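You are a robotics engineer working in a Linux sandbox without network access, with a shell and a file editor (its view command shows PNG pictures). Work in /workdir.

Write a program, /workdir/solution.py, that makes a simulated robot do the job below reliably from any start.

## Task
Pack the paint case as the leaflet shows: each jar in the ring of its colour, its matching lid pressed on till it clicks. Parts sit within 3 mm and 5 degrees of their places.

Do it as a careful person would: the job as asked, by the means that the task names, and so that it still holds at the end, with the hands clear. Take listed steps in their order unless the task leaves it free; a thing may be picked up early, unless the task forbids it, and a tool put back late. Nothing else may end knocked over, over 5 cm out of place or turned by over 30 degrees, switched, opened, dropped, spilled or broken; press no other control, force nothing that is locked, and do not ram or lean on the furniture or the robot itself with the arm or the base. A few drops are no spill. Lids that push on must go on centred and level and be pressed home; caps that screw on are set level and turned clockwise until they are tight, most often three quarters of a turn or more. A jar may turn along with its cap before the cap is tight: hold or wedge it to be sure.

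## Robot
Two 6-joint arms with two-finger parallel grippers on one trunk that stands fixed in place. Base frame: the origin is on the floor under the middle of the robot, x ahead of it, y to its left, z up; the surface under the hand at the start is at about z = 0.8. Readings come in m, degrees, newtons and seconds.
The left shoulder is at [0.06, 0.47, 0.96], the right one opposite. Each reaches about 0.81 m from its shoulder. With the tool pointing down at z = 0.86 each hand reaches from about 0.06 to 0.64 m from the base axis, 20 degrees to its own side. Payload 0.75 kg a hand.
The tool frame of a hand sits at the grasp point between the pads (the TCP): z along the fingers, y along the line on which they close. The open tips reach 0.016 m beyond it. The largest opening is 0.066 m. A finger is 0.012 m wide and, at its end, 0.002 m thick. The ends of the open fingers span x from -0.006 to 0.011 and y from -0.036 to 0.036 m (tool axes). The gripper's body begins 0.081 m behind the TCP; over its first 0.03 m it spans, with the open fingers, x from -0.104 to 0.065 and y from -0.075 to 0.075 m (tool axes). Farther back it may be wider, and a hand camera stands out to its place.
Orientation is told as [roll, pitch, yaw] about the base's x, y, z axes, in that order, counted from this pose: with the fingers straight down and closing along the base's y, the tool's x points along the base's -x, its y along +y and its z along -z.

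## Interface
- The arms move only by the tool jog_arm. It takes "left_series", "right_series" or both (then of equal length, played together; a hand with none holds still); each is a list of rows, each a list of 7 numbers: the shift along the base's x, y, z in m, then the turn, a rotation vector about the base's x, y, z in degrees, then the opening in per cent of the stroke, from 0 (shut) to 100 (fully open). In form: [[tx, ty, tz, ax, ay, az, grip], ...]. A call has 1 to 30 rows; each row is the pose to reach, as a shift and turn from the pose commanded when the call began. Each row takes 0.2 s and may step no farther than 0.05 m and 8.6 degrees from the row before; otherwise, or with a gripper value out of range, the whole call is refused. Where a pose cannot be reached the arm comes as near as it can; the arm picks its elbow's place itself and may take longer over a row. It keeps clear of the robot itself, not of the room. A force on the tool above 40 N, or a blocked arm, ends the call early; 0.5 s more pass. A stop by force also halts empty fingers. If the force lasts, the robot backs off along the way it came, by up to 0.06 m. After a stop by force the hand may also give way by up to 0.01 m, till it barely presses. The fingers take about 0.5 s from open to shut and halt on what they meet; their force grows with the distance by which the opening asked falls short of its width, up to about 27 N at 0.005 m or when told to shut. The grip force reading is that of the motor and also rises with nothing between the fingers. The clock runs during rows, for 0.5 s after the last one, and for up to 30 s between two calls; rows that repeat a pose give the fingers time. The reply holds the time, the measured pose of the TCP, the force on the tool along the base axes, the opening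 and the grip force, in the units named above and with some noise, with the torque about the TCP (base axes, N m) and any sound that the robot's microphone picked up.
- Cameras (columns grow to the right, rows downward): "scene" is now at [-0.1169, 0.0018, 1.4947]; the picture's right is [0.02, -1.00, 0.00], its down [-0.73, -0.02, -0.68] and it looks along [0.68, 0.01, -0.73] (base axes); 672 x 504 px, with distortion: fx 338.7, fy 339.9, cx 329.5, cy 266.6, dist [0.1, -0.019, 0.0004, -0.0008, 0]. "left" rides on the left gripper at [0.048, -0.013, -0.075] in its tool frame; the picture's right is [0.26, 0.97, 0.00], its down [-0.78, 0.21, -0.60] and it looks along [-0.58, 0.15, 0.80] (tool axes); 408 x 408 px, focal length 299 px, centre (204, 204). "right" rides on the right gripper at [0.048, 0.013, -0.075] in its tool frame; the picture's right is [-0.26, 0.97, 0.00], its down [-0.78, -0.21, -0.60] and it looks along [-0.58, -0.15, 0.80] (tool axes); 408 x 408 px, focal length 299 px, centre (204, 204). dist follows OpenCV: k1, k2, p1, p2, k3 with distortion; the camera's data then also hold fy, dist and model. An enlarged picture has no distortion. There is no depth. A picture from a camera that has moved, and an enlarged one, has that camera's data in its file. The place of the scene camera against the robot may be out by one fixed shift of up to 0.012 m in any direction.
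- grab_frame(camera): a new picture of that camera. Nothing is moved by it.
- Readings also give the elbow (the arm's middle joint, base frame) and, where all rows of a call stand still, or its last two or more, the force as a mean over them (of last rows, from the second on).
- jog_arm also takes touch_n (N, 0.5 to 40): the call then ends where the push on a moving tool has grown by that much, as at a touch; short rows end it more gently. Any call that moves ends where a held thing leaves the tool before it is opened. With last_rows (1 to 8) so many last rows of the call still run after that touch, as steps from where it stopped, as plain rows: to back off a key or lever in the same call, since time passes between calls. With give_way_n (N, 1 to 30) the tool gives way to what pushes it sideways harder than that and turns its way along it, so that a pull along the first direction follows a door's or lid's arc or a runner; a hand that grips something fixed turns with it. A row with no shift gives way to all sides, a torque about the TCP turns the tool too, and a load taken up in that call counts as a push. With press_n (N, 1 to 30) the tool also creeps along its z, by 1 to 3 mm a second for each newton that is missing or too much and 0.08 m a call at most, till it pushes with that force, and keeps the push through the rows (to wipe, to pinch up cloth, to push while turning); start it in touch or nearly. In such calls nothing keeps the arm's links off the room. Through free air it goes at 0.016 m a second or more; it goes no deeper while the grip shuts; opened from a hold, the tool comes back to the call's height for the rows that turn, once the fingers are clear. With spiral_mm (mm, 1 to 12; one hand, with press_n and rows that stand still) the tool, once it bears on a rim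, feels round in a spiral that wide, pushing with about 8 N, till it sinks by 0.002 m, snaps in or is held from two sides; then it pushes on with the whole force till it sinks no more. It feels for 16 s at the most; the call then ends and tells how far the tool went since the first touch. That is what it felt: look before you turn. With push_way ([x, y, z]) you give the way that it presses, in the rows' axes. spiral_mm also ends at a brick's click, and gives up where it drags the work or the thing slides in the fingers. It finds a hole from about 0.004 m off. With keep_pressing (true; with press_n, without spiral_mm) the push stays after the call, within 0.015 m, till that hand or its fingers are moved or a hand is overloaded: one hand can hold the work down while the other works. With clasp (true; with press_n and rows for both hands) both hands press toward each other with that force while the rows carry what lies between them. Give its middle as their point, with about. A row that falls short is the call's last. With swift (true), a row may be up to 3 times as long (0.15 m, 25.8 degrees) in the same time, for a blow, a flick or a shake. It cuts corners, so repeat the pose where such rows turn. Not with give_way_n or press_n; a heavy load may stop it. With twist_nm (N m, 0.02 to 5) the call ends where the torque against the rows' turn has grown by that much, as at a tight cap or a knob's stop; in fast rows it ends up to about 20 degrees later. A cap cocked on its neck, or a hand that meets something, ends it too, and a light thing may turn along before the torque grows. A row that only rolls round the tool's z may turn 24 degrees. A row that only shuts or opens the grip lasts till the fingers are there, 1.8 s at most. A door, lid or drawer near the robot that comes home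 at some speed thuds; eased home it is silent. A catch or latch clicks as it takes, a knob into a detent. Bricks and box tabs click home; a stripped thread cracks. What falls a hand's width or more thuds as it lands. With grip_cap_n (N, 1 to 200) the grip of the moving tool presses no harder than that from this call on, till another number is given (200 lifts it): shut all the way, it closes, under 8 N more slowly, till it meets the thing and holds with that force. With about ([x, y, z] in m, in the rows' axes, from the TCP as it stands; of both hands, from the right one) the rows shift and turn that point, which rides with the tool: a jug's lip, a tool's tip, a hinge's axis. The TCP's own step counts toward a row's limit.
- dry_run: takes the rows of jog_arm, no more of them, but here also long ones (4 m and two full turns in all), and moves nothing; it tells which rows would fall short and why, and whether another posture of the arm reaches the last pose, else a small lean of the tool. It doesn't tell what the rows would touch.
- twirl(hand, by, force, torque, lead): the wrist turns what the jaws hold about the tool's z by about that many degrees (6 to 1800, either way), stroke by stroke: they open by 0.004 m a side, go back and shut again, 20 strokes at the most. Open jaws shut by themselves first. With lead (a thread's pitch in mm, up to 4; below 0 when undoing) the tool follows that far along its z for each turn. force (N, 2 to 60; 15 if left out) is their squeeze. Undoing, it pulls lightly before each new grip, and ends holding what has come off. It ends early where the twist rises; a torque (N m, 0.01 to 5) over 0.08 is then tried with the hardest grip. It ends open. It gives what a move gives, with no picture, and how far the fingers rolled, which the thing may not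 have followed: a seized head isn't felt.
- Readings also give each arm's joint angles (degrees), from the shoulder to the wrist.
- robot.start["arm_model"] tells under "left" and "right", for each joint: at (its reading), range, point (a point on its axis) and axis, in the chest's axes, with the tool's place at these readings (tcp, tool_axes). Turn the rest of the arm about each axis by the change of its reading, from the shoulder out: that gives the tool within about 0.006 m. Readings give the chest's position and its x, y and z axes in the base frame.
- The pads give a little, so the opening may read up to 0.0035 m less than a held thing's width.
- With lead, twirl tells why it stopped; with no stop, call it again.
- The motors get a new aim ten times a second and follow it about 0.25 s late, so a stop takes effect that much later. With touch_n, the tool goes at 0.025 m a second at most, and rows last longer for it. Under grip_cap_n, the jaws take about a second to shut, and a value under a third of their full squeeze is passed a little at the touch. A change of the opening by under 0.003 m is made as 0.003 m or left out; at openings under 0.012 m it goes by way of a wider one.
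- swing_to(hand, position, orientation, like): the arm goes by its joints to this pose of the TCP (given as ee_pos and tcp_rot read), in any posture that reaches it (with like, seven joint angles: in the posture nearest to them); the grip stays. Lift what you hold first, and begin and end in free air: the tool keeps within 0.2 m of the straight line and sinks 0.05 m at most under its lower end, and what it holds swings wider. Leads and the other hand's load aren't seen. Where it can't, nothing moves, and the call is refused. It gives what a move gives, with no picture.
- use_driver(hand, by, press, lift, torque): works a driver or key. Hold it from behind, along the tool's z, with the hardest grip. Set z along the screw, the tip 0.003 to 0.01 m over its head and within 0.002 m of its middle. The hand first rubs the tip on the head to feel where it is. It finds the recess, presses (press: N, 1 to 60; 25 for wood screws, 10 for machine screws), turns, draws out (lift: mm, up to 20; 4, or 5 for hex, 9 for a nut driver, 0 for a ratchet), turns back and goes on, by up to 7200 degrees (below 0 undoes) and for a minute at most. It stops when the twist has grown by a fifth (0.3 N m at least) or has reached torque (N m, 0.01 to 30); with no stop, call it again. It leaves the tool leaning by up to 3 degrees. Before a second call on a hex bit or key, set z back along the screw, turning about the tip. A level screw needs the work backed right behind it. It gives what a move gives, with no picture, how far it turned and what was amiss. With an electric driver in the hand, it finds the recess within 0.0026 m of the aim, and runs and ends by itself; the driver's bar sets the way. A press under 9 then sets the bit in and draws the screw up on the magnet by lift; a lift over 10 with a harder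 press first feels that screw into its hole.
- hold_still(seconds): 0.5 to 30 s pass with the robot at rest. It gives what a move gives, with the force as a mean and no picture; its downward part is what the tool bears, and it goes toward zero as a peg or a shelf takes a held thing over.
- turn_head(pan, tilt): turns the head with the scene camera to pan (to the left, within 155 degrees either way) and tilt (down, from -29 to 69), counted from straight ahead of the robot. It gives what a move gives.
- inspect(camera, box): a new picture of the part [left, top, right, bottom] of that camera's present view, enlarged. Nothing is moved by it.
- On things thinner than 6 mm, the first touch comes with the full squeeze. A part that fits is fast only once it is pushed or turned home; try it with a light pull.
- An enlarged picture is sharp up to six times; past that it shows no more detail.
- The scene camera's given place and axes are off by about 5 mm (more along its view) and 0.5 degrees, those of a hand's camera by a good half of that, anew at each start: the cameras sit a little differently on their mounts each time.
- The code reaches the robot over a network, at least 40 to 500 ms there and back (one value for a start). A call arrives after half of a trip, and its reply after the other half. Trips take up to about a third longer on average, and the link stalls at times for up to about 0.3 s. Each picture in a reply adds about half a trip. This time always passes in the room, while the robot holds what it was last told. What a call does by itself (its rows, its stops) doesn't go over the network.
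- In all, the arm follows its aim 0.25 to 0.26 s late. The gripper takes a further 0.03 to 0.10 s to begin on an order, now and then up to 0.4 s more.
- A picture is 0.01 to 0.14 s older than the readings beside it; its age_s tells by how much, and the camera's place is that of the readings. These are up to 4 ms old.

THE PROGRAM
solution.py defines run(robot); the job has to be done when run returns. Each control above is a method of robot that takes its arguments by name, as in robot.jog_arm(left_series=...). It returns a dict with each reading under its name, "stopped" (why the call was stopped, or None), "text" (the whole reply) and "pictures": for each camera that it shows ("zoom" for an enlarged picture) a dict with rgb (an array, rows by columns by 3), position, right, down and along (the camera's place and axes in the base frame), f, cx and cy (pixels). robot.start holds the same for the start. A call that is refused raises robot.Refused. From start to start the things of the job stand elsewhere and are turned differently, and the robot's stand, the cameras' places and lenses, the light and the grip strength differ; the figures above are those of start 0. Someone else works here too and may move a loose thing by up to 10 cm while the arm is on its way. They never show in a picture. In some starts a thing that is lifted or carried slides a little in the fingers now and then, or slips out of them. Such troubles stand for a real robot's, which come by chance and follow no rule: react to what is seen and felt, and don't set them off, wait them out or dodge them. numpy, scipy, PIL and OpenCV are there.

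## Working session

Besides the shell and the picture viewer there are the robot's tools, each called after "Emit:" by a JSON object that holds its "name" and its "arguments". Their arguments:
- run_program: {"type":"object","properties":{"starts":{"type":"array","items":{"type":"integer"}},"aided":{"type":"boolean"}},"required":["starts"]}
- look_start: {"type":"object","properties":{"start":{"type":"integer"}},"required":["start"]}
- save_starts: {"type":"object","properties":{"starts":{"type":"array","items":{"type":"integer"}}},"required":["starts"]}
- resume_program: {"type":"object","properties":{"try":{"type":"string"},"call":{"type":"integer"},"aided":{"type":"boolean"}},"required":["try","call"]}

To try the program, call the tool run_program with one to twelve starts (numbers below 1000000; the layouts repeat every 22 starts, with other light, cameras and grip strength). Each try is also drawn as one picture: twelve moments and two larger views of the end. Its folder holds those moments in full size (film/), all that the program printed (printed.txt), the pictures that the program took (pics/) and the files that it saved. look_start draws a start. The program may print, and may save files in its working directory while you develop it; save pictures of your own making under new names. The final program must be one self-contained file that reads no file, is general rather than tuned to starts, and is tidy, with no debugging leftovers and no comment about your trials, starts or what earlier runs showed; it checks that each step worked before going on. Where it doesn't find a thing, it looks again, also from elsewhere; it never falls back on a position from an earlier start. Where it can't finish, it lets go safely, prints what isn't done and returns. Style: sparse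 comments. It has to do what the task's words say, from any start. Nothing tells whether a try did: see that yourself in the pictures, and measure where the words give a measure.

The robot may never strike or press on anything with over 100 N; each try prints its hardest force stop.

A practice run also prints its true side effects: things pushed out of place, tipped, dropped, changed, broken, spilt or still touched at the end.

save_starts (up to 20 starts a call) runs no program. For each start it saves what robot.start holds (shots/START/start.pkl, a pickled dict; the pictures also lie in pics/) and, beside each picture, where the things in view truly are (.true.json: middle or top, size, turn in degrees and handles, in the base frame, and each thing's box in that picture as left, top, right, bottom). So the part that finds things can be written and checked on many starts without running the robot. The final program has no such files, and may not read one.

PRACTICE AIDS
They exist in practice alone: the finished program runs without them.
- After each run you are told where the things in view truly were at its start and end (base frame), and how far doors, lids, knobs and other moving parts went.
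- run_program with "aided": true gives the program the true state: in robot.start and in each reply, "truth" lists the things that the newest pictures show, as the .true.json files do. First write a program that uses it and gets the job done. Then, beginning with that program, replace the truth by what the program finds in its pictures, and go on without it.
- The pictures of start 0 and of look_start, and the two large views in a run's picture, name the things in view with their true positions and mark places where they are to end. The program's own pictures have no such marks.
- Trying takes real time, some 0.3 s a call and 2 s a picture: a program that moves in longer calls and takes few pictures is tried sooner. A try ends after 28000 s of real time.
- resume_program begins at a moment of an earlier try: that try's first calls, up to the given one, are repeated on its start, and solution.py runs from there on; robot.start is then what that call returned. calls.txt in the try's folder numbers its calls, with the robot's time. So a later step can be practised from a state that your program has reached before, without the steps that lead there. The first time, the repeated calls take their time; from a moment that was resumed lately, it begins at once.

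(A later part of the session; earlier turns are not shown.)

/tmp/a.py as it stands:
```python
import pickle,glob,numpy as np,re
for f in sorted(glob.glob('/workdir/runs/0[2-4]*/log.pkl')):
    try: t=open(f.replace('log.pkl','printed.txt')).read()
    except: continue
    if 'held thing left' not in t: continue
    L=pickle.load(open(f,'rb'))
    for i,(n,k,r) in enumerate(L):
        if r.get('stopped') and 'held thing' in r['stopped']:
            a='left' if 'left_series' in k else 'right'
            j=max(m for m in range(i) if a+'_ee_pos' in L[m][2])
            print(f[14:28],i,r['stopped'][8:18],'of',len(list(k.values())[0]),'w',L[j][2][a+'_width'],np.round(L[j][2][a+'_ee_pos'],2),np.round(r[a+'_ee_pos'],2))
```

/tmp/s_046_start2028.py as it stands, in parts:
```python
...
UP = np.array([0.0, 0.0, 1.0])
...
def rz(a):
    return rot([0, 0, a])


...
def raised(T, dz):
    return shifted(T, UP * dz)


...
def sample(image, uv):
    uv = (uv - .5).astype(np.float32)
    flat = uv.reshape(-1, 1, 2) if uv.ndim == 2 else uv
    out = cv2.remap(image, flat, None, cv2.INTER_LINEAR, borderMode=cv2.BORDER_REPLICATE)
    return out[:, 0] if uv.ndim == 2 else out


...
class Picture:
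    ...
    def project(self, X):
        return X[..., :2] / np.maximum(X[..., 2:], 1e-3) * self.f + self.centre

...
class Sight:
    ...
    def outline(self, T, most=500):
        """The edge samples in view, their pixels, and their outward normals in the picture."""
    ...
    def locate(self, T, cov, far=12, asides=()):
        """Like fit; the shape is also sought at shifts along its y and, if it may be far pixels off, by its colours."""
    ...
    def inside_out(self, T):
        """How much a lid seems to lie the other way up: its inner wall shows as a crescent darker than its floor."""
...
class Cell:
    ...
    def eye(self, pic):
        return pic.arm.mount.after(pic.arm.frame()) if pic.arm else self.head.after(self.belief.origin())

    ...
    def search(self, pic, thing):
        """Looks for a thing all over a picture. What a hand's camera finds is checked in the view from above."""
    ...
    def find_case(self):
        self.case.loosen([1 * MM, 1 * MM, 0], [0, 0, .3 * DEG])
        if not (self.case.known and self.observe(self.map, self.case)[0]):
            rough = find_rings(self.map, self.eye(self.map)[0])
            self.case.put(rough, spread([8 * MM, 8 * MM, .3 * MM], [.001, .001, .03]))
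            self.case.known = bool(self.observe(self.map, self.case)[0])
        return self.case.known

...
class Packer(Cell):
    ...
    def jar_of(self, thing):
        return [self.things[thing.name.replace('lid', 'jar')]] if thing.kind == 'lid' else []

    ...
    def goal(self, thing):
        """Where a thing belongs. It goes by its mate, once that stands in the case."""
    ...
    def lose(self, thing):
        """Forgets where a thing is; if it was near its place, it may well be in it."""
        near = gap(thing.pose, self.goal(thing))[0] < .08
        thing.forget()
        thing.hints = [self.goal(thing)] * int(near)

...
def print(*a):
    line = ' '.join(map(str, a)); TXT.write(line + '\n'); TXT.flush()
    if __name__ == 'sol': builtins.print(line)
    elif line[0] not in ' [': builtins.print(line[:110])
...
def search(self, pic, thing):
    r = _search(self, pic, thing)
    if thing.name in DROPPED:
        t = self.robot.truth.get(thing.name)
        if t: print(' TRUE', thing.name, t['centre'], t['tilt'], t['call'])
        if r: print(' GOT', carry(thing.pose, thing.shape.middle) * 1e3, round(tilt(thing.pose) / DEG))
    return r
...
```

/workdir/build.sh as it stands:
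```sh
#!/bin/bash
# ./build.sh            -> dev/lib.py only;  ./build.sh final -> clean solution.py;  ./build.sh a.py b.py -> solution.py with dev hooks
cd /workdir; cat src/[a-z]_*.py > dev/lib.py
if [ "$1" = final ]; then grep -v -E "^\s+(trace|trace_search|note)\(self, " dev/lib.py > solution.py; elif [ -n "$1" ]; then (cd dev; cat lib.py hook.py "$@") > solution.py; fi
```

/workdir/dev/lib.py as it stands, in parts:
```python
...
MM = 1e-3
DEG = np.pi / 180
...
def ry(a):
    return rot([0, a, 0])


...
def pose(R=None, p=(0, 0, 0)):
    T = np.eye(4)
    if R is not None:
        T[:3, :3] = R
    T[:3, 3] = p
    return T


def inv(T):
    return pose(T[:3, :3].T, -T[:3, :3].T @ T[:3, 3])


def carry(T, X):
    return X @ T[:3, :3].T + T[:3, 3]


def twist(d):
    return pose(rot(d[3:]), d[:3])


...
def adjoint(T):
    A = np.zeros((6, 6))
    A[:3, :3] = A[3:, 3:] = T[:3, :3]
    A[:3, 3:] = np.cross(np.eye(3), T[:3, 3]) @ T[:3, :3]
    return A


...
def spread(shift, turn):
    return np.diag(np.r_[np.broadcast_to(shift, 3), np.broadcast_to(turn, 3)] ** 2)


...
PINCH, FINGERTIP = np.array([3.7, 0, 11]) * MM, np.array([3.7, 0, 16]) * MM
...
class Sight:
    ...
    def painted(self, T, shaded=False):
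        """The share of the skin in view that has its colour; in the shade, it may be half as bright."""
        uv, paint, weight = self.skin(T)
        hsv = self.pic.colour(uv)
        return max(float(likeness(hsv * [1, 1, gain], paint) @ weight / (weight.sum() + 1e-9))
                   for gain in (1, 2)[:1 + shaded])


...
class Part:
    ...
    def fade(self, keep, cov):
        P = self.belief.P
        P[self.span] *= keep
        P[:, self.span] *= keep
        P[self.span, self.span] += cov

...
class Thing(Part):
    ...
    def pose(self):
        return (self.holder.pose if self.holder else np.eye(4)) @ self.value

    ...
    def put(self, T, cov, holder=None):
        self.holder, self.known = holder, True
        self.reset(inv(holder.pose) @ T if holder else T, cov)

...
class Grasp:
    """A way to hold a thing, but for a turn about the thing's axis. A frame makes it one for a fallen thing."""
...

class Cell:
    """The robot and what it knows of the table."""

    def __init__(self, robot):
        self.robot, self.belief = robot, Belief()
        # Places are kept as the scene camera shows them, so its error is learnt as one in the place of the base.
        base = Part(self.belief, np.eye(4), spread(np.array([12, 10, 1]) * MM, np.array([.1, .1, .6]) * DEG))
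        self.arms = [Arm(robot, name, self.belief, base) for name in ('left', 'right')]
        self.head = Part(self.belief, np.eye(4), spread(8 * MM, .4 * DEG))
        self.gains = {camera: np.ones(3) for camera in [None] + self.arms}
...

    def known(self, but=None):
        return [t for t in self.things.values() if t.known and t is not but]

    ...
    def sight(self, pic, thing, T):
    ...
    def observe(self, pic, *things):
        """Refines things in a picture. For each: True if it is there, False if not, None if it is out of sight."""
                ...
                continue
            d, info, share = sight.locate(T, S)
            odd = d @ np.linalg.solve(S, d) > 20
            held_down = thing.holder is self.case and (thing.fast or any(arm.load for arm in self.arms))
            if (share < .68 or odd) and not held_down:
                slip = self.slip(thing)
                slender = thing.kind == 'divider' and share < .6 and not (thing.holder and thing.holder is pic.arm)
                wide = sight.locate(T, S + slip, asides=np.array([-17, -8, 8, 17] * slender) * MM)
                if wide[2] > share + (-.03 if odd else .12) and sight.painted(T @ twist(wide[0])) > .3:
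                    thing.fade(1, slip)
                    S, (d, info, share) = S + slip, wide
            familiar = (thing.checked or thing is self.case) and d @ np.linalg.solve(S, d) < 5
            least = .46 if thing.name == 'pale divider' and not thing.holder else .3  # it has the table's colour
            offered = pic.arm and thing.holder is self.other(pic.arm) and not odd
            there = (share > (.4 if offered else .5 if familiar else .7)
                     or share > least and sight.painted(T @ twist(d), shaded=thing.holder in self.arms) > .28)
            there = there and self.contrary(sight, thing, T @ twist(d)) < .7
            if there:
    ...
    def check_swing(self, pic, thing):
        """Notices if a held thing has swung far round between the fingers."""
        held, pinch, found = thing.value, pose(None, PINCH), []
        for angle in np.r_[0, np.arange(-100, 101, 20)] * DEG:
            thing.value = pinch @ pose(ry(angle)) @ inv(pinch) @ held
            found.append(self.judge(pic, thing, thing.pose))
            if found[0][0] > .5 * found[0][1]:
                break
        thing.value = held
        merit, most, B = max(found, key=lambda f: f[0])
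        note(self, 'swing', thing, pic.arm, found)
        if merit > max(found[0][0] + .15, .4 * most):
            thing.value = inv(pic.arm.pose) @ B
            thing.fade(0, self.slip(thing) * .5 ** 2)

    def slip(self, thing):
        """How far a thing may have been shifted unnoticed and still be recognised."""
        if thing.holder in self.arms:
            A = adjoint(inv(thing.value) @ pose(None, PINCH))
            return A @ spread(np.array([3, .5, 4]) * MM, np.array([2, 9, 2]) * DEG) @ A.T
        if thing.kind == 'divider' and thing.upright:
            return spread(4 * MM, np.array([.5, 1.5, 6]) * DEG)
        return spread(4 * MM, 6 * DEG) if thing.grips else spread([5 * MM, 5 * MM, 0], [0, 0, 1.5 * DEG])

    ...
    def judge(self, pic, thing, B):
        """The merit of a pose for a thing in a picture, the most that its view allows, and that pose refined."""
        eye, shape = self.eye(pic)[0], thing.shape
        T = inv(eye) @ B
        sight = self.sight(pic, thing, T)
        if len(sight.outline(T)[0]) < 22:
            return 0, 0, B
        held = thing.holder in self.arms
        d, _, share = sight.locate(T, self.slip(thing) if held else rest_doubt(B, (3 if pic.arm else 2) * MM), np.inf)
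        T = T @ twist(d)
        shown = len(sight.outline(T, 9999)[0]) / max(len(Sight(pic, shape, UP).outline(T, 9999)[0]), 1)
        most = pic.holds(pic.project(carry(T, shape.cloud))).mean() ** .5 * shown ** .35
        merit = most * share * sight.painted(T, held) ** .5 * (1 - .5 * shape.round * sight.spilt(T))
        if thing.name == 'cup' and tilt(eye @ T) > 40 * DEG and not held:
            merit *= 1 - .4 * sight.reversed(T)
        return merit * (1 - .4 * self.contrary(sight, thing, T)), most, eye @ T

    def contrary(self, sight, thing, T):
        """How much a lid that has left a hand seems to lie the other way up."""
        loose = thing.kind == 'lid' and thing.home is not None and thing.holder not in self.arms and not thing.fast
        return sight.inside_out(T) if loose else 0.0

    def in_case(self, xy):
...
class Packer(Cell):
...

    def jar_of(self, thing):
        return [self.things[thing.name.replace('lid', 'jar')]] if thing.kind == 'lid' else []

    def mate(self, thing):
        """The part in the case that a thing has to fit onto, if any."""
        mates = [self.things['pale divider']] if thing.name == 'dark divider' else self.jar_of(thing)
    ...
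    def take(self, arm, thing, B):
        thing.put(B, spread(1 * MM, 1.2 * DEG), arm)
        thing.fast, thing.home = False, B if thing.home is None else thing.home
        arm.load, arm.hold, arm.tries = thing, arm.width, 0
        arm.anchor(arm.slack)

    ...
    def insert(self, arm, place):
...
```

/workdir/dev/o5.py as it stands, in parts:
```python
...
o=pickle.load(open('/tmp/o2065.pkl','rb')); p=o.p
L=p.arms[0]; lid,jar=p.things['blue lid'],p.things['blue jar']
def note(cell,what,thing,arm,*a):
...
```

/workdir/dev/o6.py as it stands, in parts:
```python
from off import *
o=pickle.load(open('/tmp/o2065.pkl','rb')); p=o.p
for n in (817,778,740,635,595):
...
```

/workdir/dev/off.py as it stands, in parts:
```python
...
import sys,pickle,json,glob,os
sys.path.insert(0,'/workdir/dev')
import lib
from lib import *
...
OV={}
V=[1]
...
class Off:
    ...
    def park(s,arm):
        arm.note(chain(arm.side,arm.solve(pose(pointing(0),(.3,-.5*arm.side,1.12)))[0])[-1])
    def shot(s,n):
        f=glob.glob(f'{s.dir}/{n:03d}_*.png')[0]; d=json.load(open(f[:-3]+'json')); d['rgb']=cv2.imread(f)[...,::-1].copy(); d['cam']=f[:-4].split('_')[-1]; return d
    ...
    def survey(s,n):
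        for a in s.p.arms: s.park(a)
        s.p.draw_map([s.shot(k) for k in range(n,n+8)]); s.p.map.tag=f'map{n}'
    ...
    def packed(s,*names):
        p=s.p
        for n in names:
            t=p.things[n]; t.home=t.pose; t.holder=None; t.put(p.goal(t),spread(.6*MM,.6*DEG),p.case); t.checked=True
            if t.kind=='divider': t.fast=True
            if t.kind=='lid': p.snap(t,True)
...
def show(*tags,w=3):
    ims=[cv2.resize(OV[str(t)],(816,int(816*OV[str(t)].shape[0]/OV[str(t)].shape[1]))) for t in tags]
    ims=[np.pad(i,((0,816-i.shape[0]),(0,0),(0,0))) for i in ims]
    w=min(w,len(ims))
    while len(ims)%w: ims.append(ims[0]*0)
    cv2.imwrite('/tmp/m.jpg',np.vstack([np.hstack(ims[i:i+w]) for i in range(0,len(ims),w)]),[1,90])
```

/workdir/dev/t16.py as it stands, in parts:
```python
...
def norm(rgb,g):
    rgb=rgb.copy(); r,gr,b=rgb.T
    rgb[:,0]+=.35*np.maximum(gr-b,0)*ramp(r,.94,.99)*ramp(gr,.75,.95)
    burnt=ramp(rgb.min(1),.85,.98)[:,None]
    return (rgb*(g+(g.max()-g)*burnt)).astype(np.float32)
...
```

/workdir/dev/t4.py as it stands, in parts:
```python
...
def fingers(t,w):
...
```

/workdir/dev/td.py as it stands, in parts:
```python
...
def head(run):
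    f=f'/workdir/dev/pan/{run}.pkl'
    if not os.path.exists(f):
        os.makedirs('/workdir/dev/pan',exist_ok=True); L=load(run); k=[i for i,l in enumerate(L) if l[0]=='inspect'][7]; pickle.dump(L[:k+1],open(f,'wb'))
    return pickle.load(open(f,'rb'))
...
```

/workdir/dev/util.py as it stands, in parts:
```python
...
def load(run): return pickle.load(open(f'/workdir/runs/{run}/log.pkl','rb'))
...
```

```bash
cd /workdir && cp dev/lib.py /tmp/lib_old.py && python3 - <<'E'
import sys; sys.path.insert(0,'/workdir/dev'); from ed import sub
sub('i','''        """Notices if a held thing has swung far round between the fingers."""
        held, pinch, found = thing.value, pose(None, PINCH), []
        for angle in np.r_[0, np.arange(-100, 101, 20)] * DEG:
            thing.value = pinch @ pose(ry(angle)) @ inv(pinch) @ held
            found.append(self.judge(pic, thing, thing.pose))
            if found[0][0] > .5 * found[0][1]:
                break
''','''        """Notices if a held thing has swung round between the fingers. A lid's outline fits well even then."""
        held, pinch, found, lid = thing.value, pose(None, PINCH), [], thing.kind == 'lid'
        for angle in (0, -15, 15, -35, 35, -55, 55, -77, 77, -100, 100):
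            thing.value = pinch @ pose(ry(angle * DEG)) @ inv(pinch) @ held
            found.append(self.judge(pic, thing, thing.pose))
            if found[0][0] > .5 * found[0][1] and angle >= 15 * lid:
                break
''')
sub('i',"if merit > max(found[0][0] + .15, .4 * most):","if merit > max(found[0][0] + (.09 if lid else .15), .4 * most):")
sub('i','''        if thing.holder in self.arms:
            A = adjoint(inv(thing.value) @ pose(None, PINCH))
            return A @ spread(np.array([3, .5, 4]) * MM, np.array([2, 9, 2]) * DEG) @ A.T
''','''        if thing.holder in self.arms:
            return grip_doubt(thing.value, [3, .25, 4], [2, 9, 2])
''')
sub('i','''class Cell:
''','''def grip_doubt(held, shift, turn):
    """The covariance of a held thing's pose, from the play at the pads in mm and degrees."""
    A = adjoint(inv(held) @ pose(None, PINCH))
    return A @ spread(np.array(shift) * MM, np.array(turn) * DEG) @ A.T


class Cell:
''')
sub('i','''    def slip(self, thing):
''','''    def pinched(self, thing, B):
        """Whether a thing at this pose would be between the fingers that hold it, if any do."""
        if thing.holder not in self.arms:
            return True
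        X = carry(inv(B) @ thing.holder.pose, PINCH)
        return bool(((X > thing.shape.lo - 6 * MM) & (X < thing.shape.hi + 6 * MM)).all())

    def slip(self, thing):
''')
sub('i','''                if wide[2] > share + (-.03 if odd else .12) and sight.painted(T @ twist(wide[0])) > .3:
''','''                if (wide[2] > share + (-.03 if odd else .12) and sight.painted(T @ twist(wide[0])) > .3
                        and self.pinched(thing, thing.pose @ twist(wide[0]))):
''')
sub('i','''        return merit * (1 - .4 * self.contrary(sight, thing, T)), most, eye @ T
''','''        return merit * (1 - .4 * self.contrary(sight, thing, T)) * self.pinched(thing, eye @ T), most, eye @ T
''')
sub('j','''        thing.put(B, spread(1 * MM, 1.2 * DEG), arm)
        thing.fast''','''        thing.put(B, grip_doubt(inv(arm.pose) @ B, [1, .3, 1], 1.2), arm)
        thing.fast''')
E
./build.sh; sed -i 's#^import lib$#if os.environ.get("LIB"):\n    import importlib.util; sp=importlib.util.spec_from_file_location("lib",os.environ["LIB"]); sys.modules["lib"]=importlib.util.module_from_spec(sp); sp.loader.exec_module(sys.modules["lib"])\nimport lib#' dev/off.py
cat > dev/hb1.py <<'E'
"""robustness of the in-hand fit: hb1.py kinds reps"""
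from off import *
import time
V[0]=0; lib.trace=lambda *a:None
kinds=sys.argv[1].split(','); reps=int(sys.argv[2]); scale=float(sys.argv[3]); res=[]; t0=time.time()
for f in sorted(glob.glob('held3/*.lab')):
    o,items=pickle.load(open(f,'rb')); p=o.p
    P0=p.belief.P.copy(); vals=[q.value.copy() for q in p.belief.parts]
    for it in items:
        t=p.things[it['name']]; n=it['pics'][0]
        if t.kind not in kinds or '2065' in f and n>811 and n!=1250: continue
        if '2065' in f and n==811:
            for k,(x,h) in enumerate(((4.5,6.3),(6.2,8.9),(6.2,8.9))): it['label'][k]=inv(Grasp(x,h,38,0,17.7*DEG).tool)
        rng=np.random.default_rng(n+int(f[-12:-8]))
        for r in range(reps):
            p.belief.P=P0.copy()
            for q,v in zip(p.belief.parts,vals): q.value=v.copy()
            e=rng.uniform(-1,1,3)*[5*MM,3*MM,11*DEG]*scale; pin=pose(None,PINCH)
            v=pin@pose(ry(e[2]),(e[0],0,e[1]))@inv(pin)@it['label'][0]; v[1,3]+=carry(inv(v),PINCH)[1]*np.sign(v[1,1])
            for k in range(3):
                pic=o.pic(it['pics'][k],it['width']/MM); arm=pic.arm
                if k==0: p.take(arm,t,arm.pose@v)
                t.fade(1,p.slip(t)*(.01 if k else .09)); ok=p.observe(pic,t)[0]
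            L=it['label'][2]; d=np.linalg.norm((t.value-L)[:3,3])*1e3; a=np.degrees(np.arccos(min(1,t.value[:3,2]@L[:3,2])))
            res.append((d,a,ok))
            if d>2.5 or a>7 or not ok: print(f[-12:-8],t.name,n,'e',e/[MM,MM,DEG],'-> %.1f mm %.1f deg'%(d,a),ok,flush=True)
            arm.load=t.holder=None; t.known=False
R=np.array(res,float); print(len(R),'d',np.percentile(R[:,0],[50,90,97]),'a',np.percentile(R[:,1],[50,90,97]),'>3deg',(R[:,1]>3).sum(),'t %.0f'%(time.time()-t0))
E
cd dev; export OMP_NUM_THREADS=1 OPENBLAS_NUM_THREADS=1
LIB=/tmp/lib_old.py python3 hb1.py lid 3 1 > /tmp/a.txt 2>&1 & python3 hb1.py lid 3 1 > /tmp/b.txt 2>&1; wait; echo OLD; tail -25 /tmp/a.txt; echo NEW; tail -25 /tmp/b.txt
```

```text
OLD
2061 green lid 755 e [-3.52  0.17  9.25] -> 1.7 mm 14.2 deg True
2063 red lid 442 e [-4.59 -2.87  7.4 ] -> 1.5 mm 7.7 deg True
2063 red lid 442 e [-1.67 -0.04  7.1 ] -> 1.2 mm 7.7 deg True
2063 white lid 610 e [-3.72 -2.12  7.51] -> 2.7 mm 13.2 deg True
2066 blue lid 554 e [-4.44 -1.07  9.78] -> 3.1 mm 15.7 deg True
198 d [0.24 0.6  1.28] a [0.18 4.98 5.54] >3deg 25 t 199
NEW
2061 green lid 755 e [-3.52  0.17  9.25] -> 2.1 mm 13.1 deg True
2063 black lid 572 e [-0.77  1.86  7.  ] -> 2.1 mm 7.1 deg True
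198 d [0.23 0.58 0.94] a [0.18 4.97 5.41] >3deg 22 t 262
```

```bash
cd /workdir/dev && cat > hb2.py <<'E'
from off import *
V[0]=0; lib.trace=lambda *a:None
rows=[]
for s,n in ((2058,591),(2058,628),(2061,681),(2061,755),(2063,572),(2055,588)):
    o,items=pickle.load(open(f'held3/056_start{s}.pkl.lab','rb')); p=o.p; it=[i for i in items if i['pics'][0]==n][0]; t=p.things[it['name']]; row=[]
    for k in (0,2):
        pic=o.pic(it['pics'][k],it['width']/MM); arm=pic.arm; pin=pose(None,PINCH); out=[]
        for a in range(-15,16,5):
            t.holder=arm; t.value=pin@pose(ry(a*DEG))@inv(pin)@it['label'][0]
            T=inv(arm.mount.value)@t.value; sight=p.sight(pic,t,T); d,_,sh=sight.locate(T,grip_doubt(t.value,[1.5,.3,1.5],[1,1.2,1]),np.inf); v=t.value@twist(d)
            out.append('%.1f:%.2f'%(np.degrees(np.arctan2(v[0,2],-v[2,2])),sh))
        print(s,t.name,k,*out)
        T=inv(arm.mount.value)@it['label'][k]; c=pic.project(carry(T,t.shape.middle)).astype(int); r=80
        im=cv2.resize((np.clip(o.shot(it['pics'][k])['rgb'][c[1]-r:c[1]+r,c[0]-r:c[0]+r]/255,0,1)**.6*255).astype('u1'),None,fx=3,fy=3,interpolation=cv2.INTER_CUBIC)[...,::-1].copy()
        for u in sight.outline(T,60)[1]: cv2.circle(im,tuple((((u-c+r)*3-.5)*16).astype(int)),14,(0,255,255),-1,cv2.LINE_AA,4)
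        row.append(im)
    rows.append(np.hstack(row))
cv2.imwrite('/tmp/m.jpg',np.hstack([np.vstack(rows[:3]),np.vstack(rows[3:])]))
E
python3 hb2.py
```

```text
2058 blue lid 0 13.7:0.44 7.4:0.51 0.2:0.71 -0.6:0.71 -1.3:0.72 -9.1:0.56 -13.3:0.45
2058 blue lid 2 14.3:0.59 5.9:0.73 4.7:0.75 -0.4:0.79 -1.3:0.80 -8.9:0.60 -13.3:0.57
2058 green lid 0 13.5:0.48 7.3:0.56 4.1:0.60 -0.8:0.70 -4.1:0.63 -9.7:0.53 -16.6:0.63
2058 green lid 2 12.6:0.53 6.3:0.66 4.6:0.69 -0.7:0.73 -4.1:0.67 -9.7:0.61 -14.1:0.61
2061 white lid 0 5.2:0.49 -1.0:0.53 -3.1:0.54 -8.2:0.65 -8.9:0.66 -18.2:0.48 -19.6:0.47
2061 white lid 2 5.5:0.50 -1.9:0.65 -2.9:0.66 -8.1:0.75 -9.0:0.74 -13.1:0.62 -24.2:0.45
2061 green lid 0 13.5:0.49 7.7:0.52 2.1:0.61 -0.6:0.66 -4.5:0.60 -7.7:0.56 -15.9:0.64
2061 green lid 2 12.8:0.50 7.8:0.50 4.1:0.58 -0.8:0.66 -1.9:0.65 -9.2:0.58 -13.7:0.58
2063 black lid 0 13.7:0.58 6.0:0.71 4.7:0.72 -0.3:0.76 -4.3:0.69 -9.3:0.71 -12.5:0.70
2063 black lid 2 14.3:0.72 9.0:0.77 5.2:0.71 -0.3:0.77 -3.5:0.76 -8.6:0.68 -14.9:0.61
2055 white lid 0 19.3:0.48 14.3:0.49 5.8:0.66 4.6:0.69 -0.5:0.72 -1.2:0.71 -8.8:0.50
2055 white lid 2 18.8:0.51 13.2:0.59 6.2:0.71 4.9:0.72 -0.4:0.77 -1.3:0.76 -7.0:0.63
```

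View /tmp/m.jpg

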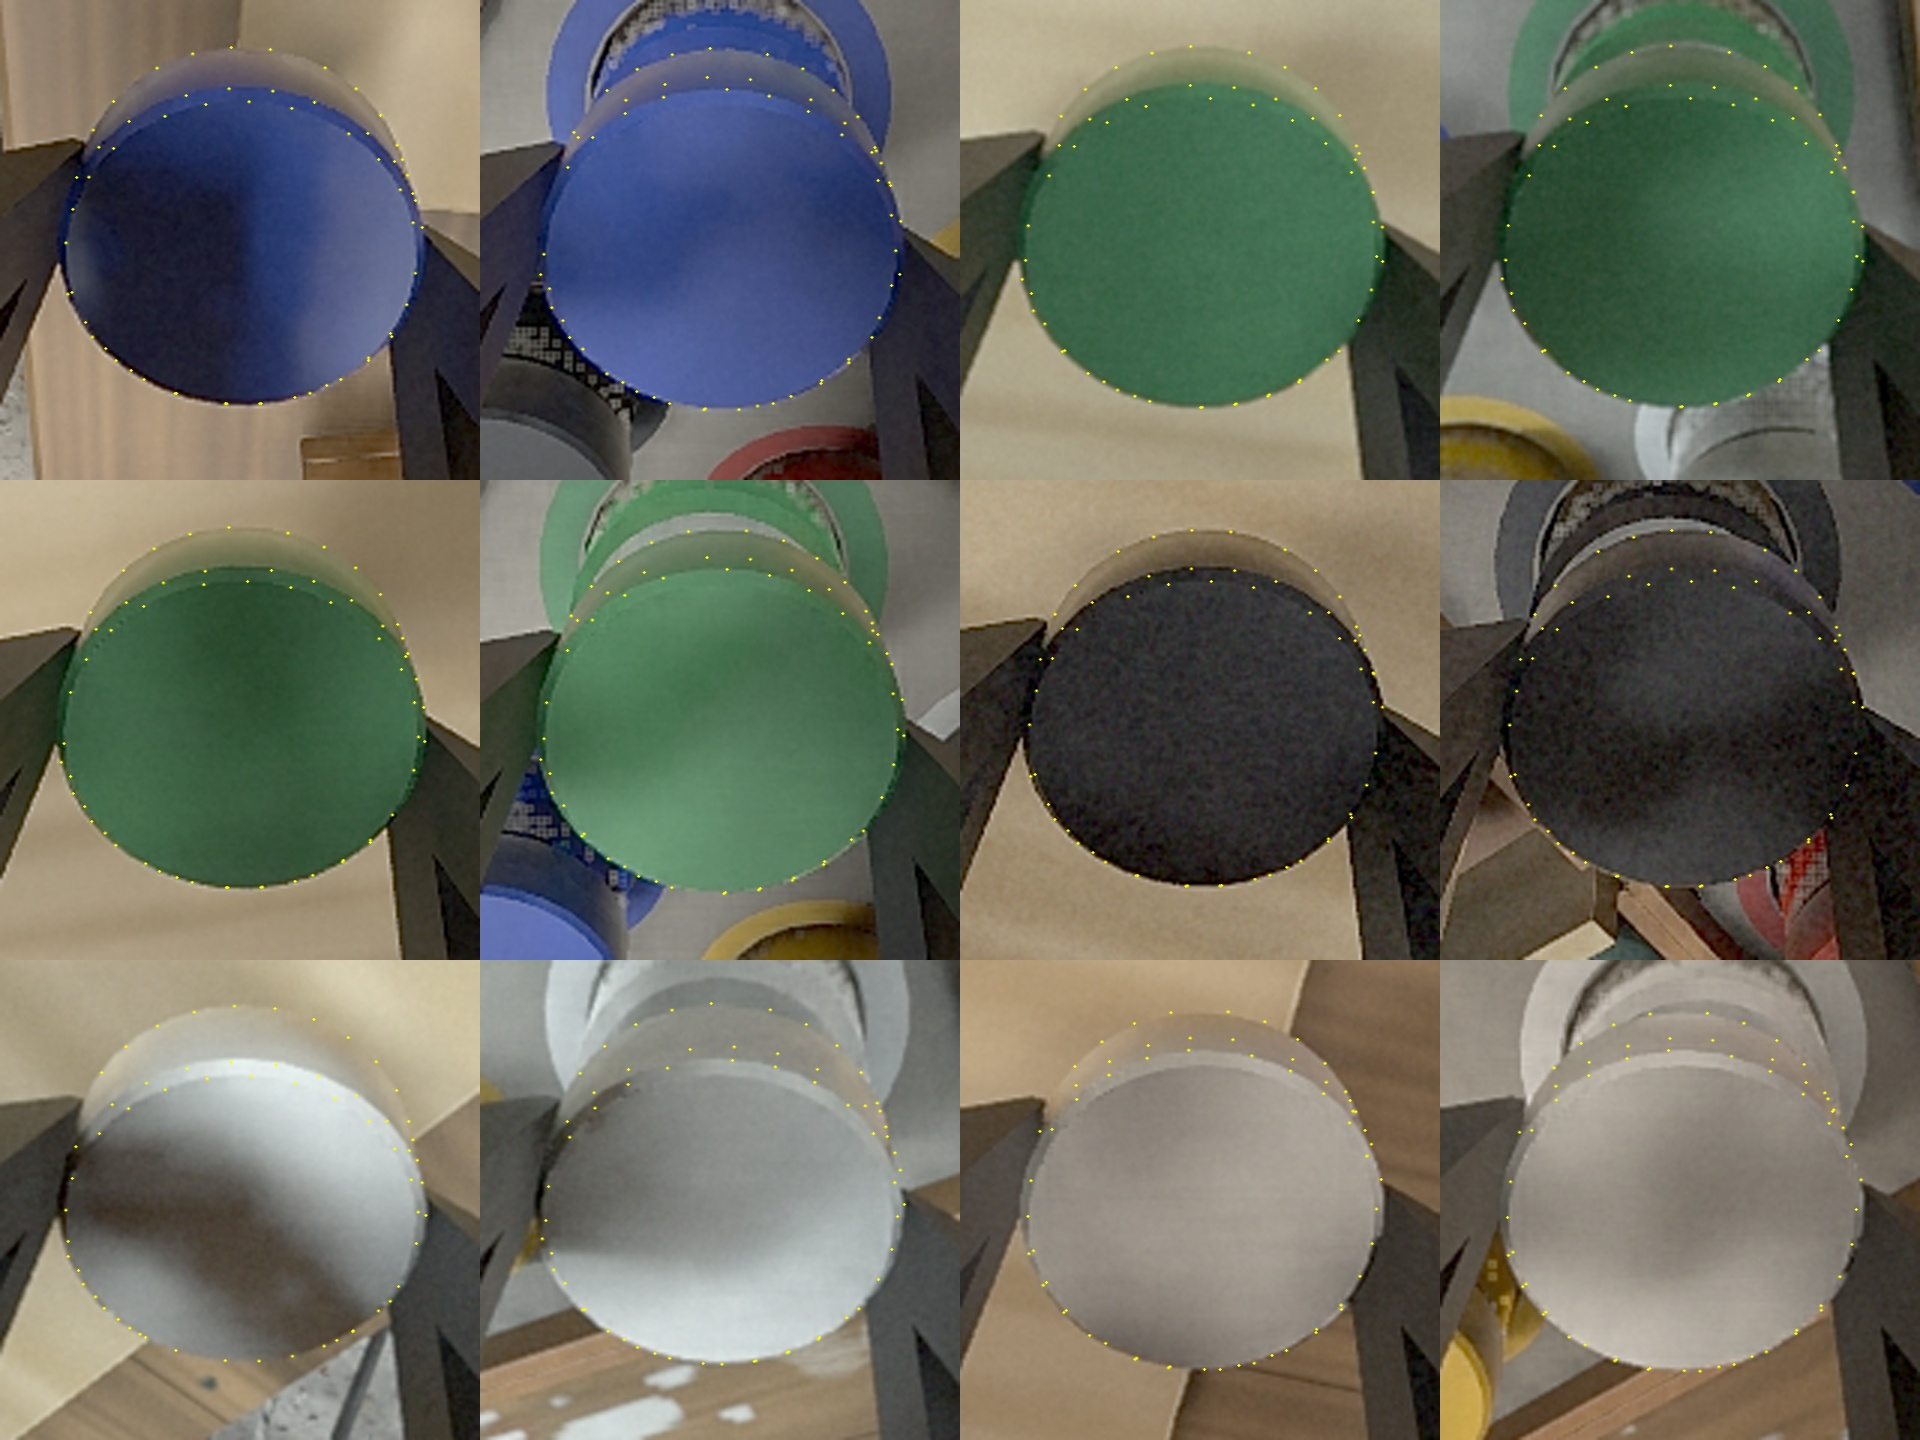

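```bash
cd /workdir/dev; export OMP_NUM_THREADS=1 OPENBLAS_NUM_THREADS=1
LIB=/tmp/lib_old.py python3 hb1.py jar,tool,divider 1 .7 > /tmp/a.txt 2>&1 & python3 hb1.py jar,tool,divider 1 .7 > /tmp/b.txt 2>&1; wait; echo OLD; tail -14 /tmp/a.txt; echo NEW; tail -14 /tmp/b.txt; grep -n -A32 "^PAINTS\|^COLOURS\|^HUES" ../src/a_geom.py | head -60
```

```text
OLD
2056 pale divider 42 e [-0.44  1.91 -7.18] -> 3.3 mm 3.4 deg True
2058 bottle 157 e [ 1.83  1.57 -6.2 ] -> 13.4 mm 10.6 deg True
2060 bottle 162 e [-1.27 -0.95 -5.39] -> 11.1 mm 8.9 deg True
2065 pale divider 51 e [ 2.19 -1.78 -0.79] -> 3.4 mm 0.4 deg True
2065 black jar 562 e [ 3.42 -0.36  6.51] -> 3.3 mm 4.7 deg True
132 d [0.18 0.89 3.29] a [0.06 0.28 2.54] >3deg 4 t 164
NEW
2056 pale divider 42 e [-0.44  1.91 -7.18] -> 3.0 mm 3.4 deg True
2063 pale divider 49 e [-2.91  1.4  -6.5 ] -> 7.0 mm 6.6 deg True
2065 pale divider 51 e [ 2.19 -1.78 -0.79] -> 2.6 mm 0.3 deg True
132 d [0.21 0.69 1.66] a [0.06 0.24 1.31] >3deg 2 t 151
```

```bash
cd /workdir && python3 - <<'E'
import sys; sys.path.insert(0,'/workdir/dev'); from ed import sub
sub('d','''    def notched(self, T):
''','''    def bare(self, T):
        """How clearly a jar shows its mouth: a pale ring that stands out from the pigment within."""
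        ring, within = (np.array([rz(a)[0] * r + UP * 46 for a in np.arange(24) * np.pi / 12]) * MM for r in (14.7, 11))
        seen = self.seen(T, ring) & self.seen(T, within)
        ring, within = (np.sqrt(sample(self.pic.rgb, self.pic.project(carry(T, P))) + .03) for P in (ring, within))
        return np.median((ring - within).max(1)[seen]) if seen.sum() > 7 else np.nan

    def notched(self, T):
''')
E
./build.sh; cat > dev/hb3.py <<'E'
from off import *
import collections
V[0]=0; lib.trace=lambda *a:None; D=collections.defaultdict(list)
for f in sorted(glob.glob('held3/*.lab')):
    o,items=pickle.load(open(f,'rb')); p=o.p; lidded=set(); jars=[]
    for it in items:
        t=p.things[it['name']]; a,b,c,d=it['pics']
        if '2065' in f and a>=811: break
        def test(pic,skip=None):
            p.observe(pic,p.case)
            for j in jars:
                col=j.name.split()[0]
                if col==skip: continue
                lid=p.things[col+' lid']; k=lid.known; lid.known=False
                T=inv(p.eye(pic)[0])@j.pose; v=p.sight(pic,j,T).bare(T); lid.known=k
                if v==v: D[col,'hand' if pic.arm else 'scene',k].append(v)
        if t.kind in('jar','lid'):
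            o.pic(b,36); test(o.pic(b+1),t.name.split()[0])
        o.packed(t.name)
        if t.kind=='jar': jars.append(t)
        if t.kind in('jar','lid'):
            pic=o.pic(d,46); p.observe(pic,p.case,t); test(pic); o.park(pic.arm)
for k in sorted(D): print(k,len(D[k]),np.percentile(D[k],[0,5,50,95,100]).round(3).tolist())
E
cd dev; time python3 hb3.py
```

```text
('black', 'hand', False) 26 [0.045, 0.337, 0.404, 0.453, 0.47]
('black', 'hand', True) 17 [-0.01, -0.009, -0.002, 0.014, 0.017]
('black', 'scene', False) 56 [0.265, 0.3, 0.359, 0.379, 0.387]
('black', 'scene', True) 19 [-0.001, -0.001, 0.0, 0.003, 0.005]
('blue', 'hand', False) 36 [0.228, 0.264, 0.374, 0.433, 0.452]
('blue', 'hand', True) 16 [-0.012, -0.011, 0.001, 0.015, 0.016]
('blue', 'scene', False) 51 [0.252, 0.277, 0.337, 0.373, 0.387]
('blue', 'scene', True) 13 [-0.004, -0.002, 0.002, 0.007, 0.011]
('green', 'hand', False) 24 [0.227, 0.24, 0.311, 0.343, 0.361]
('green', 'hand', True) 16 [-0.012, -0.011, -0.002, 0.024, 0.027]
('green', 'scene', False) 51 [0.19, 0.211, 0.27, 0.313, 0.336]
('green', 'scene', True) 15 [-0.006, -0.003, 0.002, 0.011, 0.012]
('red', 'hand', False) 39 [-0.014, 0.213, 0.398, 0.459, 0.497]
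('red', 'hand', True) 39 [-0.008, -0.003, 0.002, 0.017, 0.023]
('red', 'scene', False) 36 [0.002, 0.003, 0.349, 0.379, 0.386]
('red', 'scene', True) 26 [-0.0, 0.001, 0.002, 0.005, 0.007]
('white', 'hand', False) 31 [-0.059, -0.057, -0.032, 0.015, 0.038]
('white', 'hand', True) 27 [-0.008, -0.006, 0.004, 0.018, 0.02]
('white', 'scene', False) 30 [-0.051, -0.044, -0.021, 0.018, 0.027]
('white', 'scene', True) 9 [-0.003, -0.002, 0.002, 0.009, 0.01]
('yellow', 'hand', False) 40 [0.285, 0.321, 0.37, 0.42, 0.445]
('yellow', 'hand', True) 39 [-0.006, -0.004, 0.003, 0.017, 0.052]
('yellow', 'scene', False) 22 [0.192, 0.28, 0.319, 0.36, 0.38]
('yellow', 'scene', True) 14 [0.0, 0.001, 0.004, 0.022, 0.038]
real	1m35.427s
user	1m39.358s
sys	0m1.472s
```

```bash
cd /workdir && python3 - <<'E'
import sys; sys.path.insert(0,'/workdir/dev'); from ed import sub
sub('d','''        """How clearly a jar shows its mouth: a pale ring that stands out from the pigment within."""
        ring, within = (np.array([rz(a)[0] * r + UP * 46 for a in np.arange(24) * np.pi / 12]) * MM for r in (14.7, 11))
        seen = self.seen(T, ring) & self.seen(T, within)
        ring, within = (np.sqrt(sample(self.pic.rgb, self.pic.project(carry(T, P))) + .03) for P in (ring, within))
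        return np.median((ring - within).max(1)[seen]) if seen.sum() > 7 else np.nan
''','''        """Whether a jar shows its mouth: a pale ring that stands out from the pigment within."""
        ring, within = (np.array([rz(a)[0] * r + UP * 46 for a in np.arange(24) * np.pi / 12]) * MM for r in (14.7, 11))
        ring, within = (np.sqrt(sample(self.pic.rgb, self.pic.project(carry(T, P))) + .03) for P in (ring, within))
        return np.percentile((ring - within).max(1), 35) > .11
''')
sub('i','''        """How much a lid that has left a hand seems to lie the other way up."""
        loose = thing.kind == 'lid' and thing.home is not None and thing.holder not in self.arms and not thing.fast
        return sight.inside_out(T) if loose else 0.0
''','''        """How much a lid that has left a hand seems to be just its jar's top, or to lie the other way up."""
        if thing.kind != 'lid' or thing.home is None or thing.holder in self.arms:
            return 0.0
        jar = inv(self.eye(sight.pic)[0]) @ self.jar_of(thing)[0].pose
        if np.linalg.norm(carry(inv(jar) @ T, thing.shape.middle) - UP * 40 * MM) < 15 * MM and sight.bare(jar):
            return 1.0
        return 0.0 if thing.fast else sight.inside_out(T)
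''')
sub('j','''    def jar_of(self, thing):
        return [self.things[thing.name.replace('lid', 'jar')]] if thing.kind == 'lid' else []

''','')
sub('i','''    def known(self, but=None):
''','''    def jar_of(self, thing):
        return [self.things[thing.name.replace('lid', 'jar')]] if thing.kind == 'lid' else []

    def known(self, but=None):
''')
E
./build.sh; cat > dev/o7.py <<'E'
from off import *
o=pickle.load(open('/tmp/o2065.pkl','rb')); p=o.p
L=p.arms[0]; lid,jar=p.things['blue lid'],p.things['blue jar']
lid.home=lid.pose; lid.checked=True; lid.put(raised(p.goal(lid),1.5*MM),spread([.7*MM,.7*MM,1.5*MM],2*DEG),p.case)
print(p.observe(o.pic(825,46),p.case,lid),p.observe(o.pic(826),p.case,lid)); p.lose(lid)
o.survey(829); p.find_case(); print(p.search(p.map,lid))
for n in (839,843,940,951):
    lid.known=False; lid.holder=None; p.search(o.pic(n,50),lid)
X=p.map.project(carry(inv(p.head.value),jar.pose[:3,3])).astype(int); OV['m']=OV['map829'][X[1]-200:X[1]+200,X[0]-200:X[0]+200]
for n in (839,843,940,951):
    if str(n) not in OV: OV[str(n)]=o.shot(n)['rgb'][...,::-1]
show('m',839,843,940,951); im=cv2.imread('/tmp/m.jpg'); cv2.imwrite('/tmp/m.jpg',cv2.resize(im,None,fx=.6,fy=.6))
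E
cd dev; time python3 o7.py
```

```text
   825 case share 0.94 paint 0.97 d [ 0.15  0.21 -0.54] [-0.02  0.1  -0.03] mah 1.2 
   825 blue lid share 0.36 paint 0.71 d [-4.08 -1.64 -2.23] [-11.84   2.99  -0.02] mah 2.3 LOST
   826 case share 0.80 paint 0.85 d [ 0.03  0.21 -0.08] [ 0.01 -0.    0.02] mah 0.7 
   826 blue lid share 0.47 paint 0.66 d [-0.86 -2.4  -4.81] [-11.22  -6.6    0.09] mah 2.4 LOST
[True, False] [True, False]
   map829 case share 0.84 paint 0.87 d [-0.   -0.09  0.04] [-0.01 -0.01  0.03] mah 0.3 
  search map829 blue lid [(0.61, 25, (-88, -56, 37)), (0.58, 25, (-89, -53, 33)), (0.52, 156, (-89, -57, 37)), (0.42, 156, (-88, -54, 34))]
   map829 blue lid share 0.88 paint 1.00 d [-1.57  2.54  1.24] [-0.06  0.45 -0.12] mah 0.9 
True
  search 839 blue lid [(0.56, 162, (-91, -58, 38)), (0.56, 31, (-91, -58, 39)), (0.55, 155, (-91, -58, 38)), (0.55, 155, (-91, -58, 38))]
   839 blue lid share 0.78 paint 0.93 d [0.74 0.19 0.59] [ 3.52 -8.55  1.66] mah 1.1 
   map829 blue lid share 0.81 paint 1.00 d [-1.51  1.34 -0.47] [-0.3   0.25 -0.05] mah 1.4 
  search 843 blue lid [(0.53, 154, (-89, -58, 38)), (0.53, 154, (-89, -58, 38)), (0.53, 154, (-89, -58, 38)), (0.53, 154, (-89, -58, 38))]
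   843 blue lid share 0.80 paint 0.95 d [ 0.02 -0.03 -0.05] [-0.16 -0.26  0.04] mah 0.0 
   map829 blue lid share 0.81 paint 1.00 d [ 0.1  -0.24 -0.55] [-1.08 -0.81  0.04] mah 0.8 
  search 940 blue lid [(0.72, 25, (-92, -60, 41)), (0.72, 25, (-92, -60, 41)), (0.71, 26, (-92, -62, 43)), (0.71, 25, (-92, -61, 42))]
   940 blue lid share 0.91 paint 1.00 d [1.94 3.58 0.7 ] [ 0.36 -0.3   0.06] mah 1.2 
  search 951 blue lid [(0.69, 24, (-91, -58, 40)), (0.69, 25, (-91, -58, 41)), (0.69, 25, (-91, -58, 41)), (0.67, 26, (-92, -57, 38))]
   951 blue lid share 0.82 paint 0.96 d [0.36 0.69 0.45] [ 0.14 -0.88  0.22] mah 0.3 
   map829 blue lid share 0.89 paint 1.00 d [-1.92  1.24 -1.54] [ 0.1  -0.46  0.12] mah 2.4 
real	0m22.491s
user	0m23.773s
sys	0m0.303s
```

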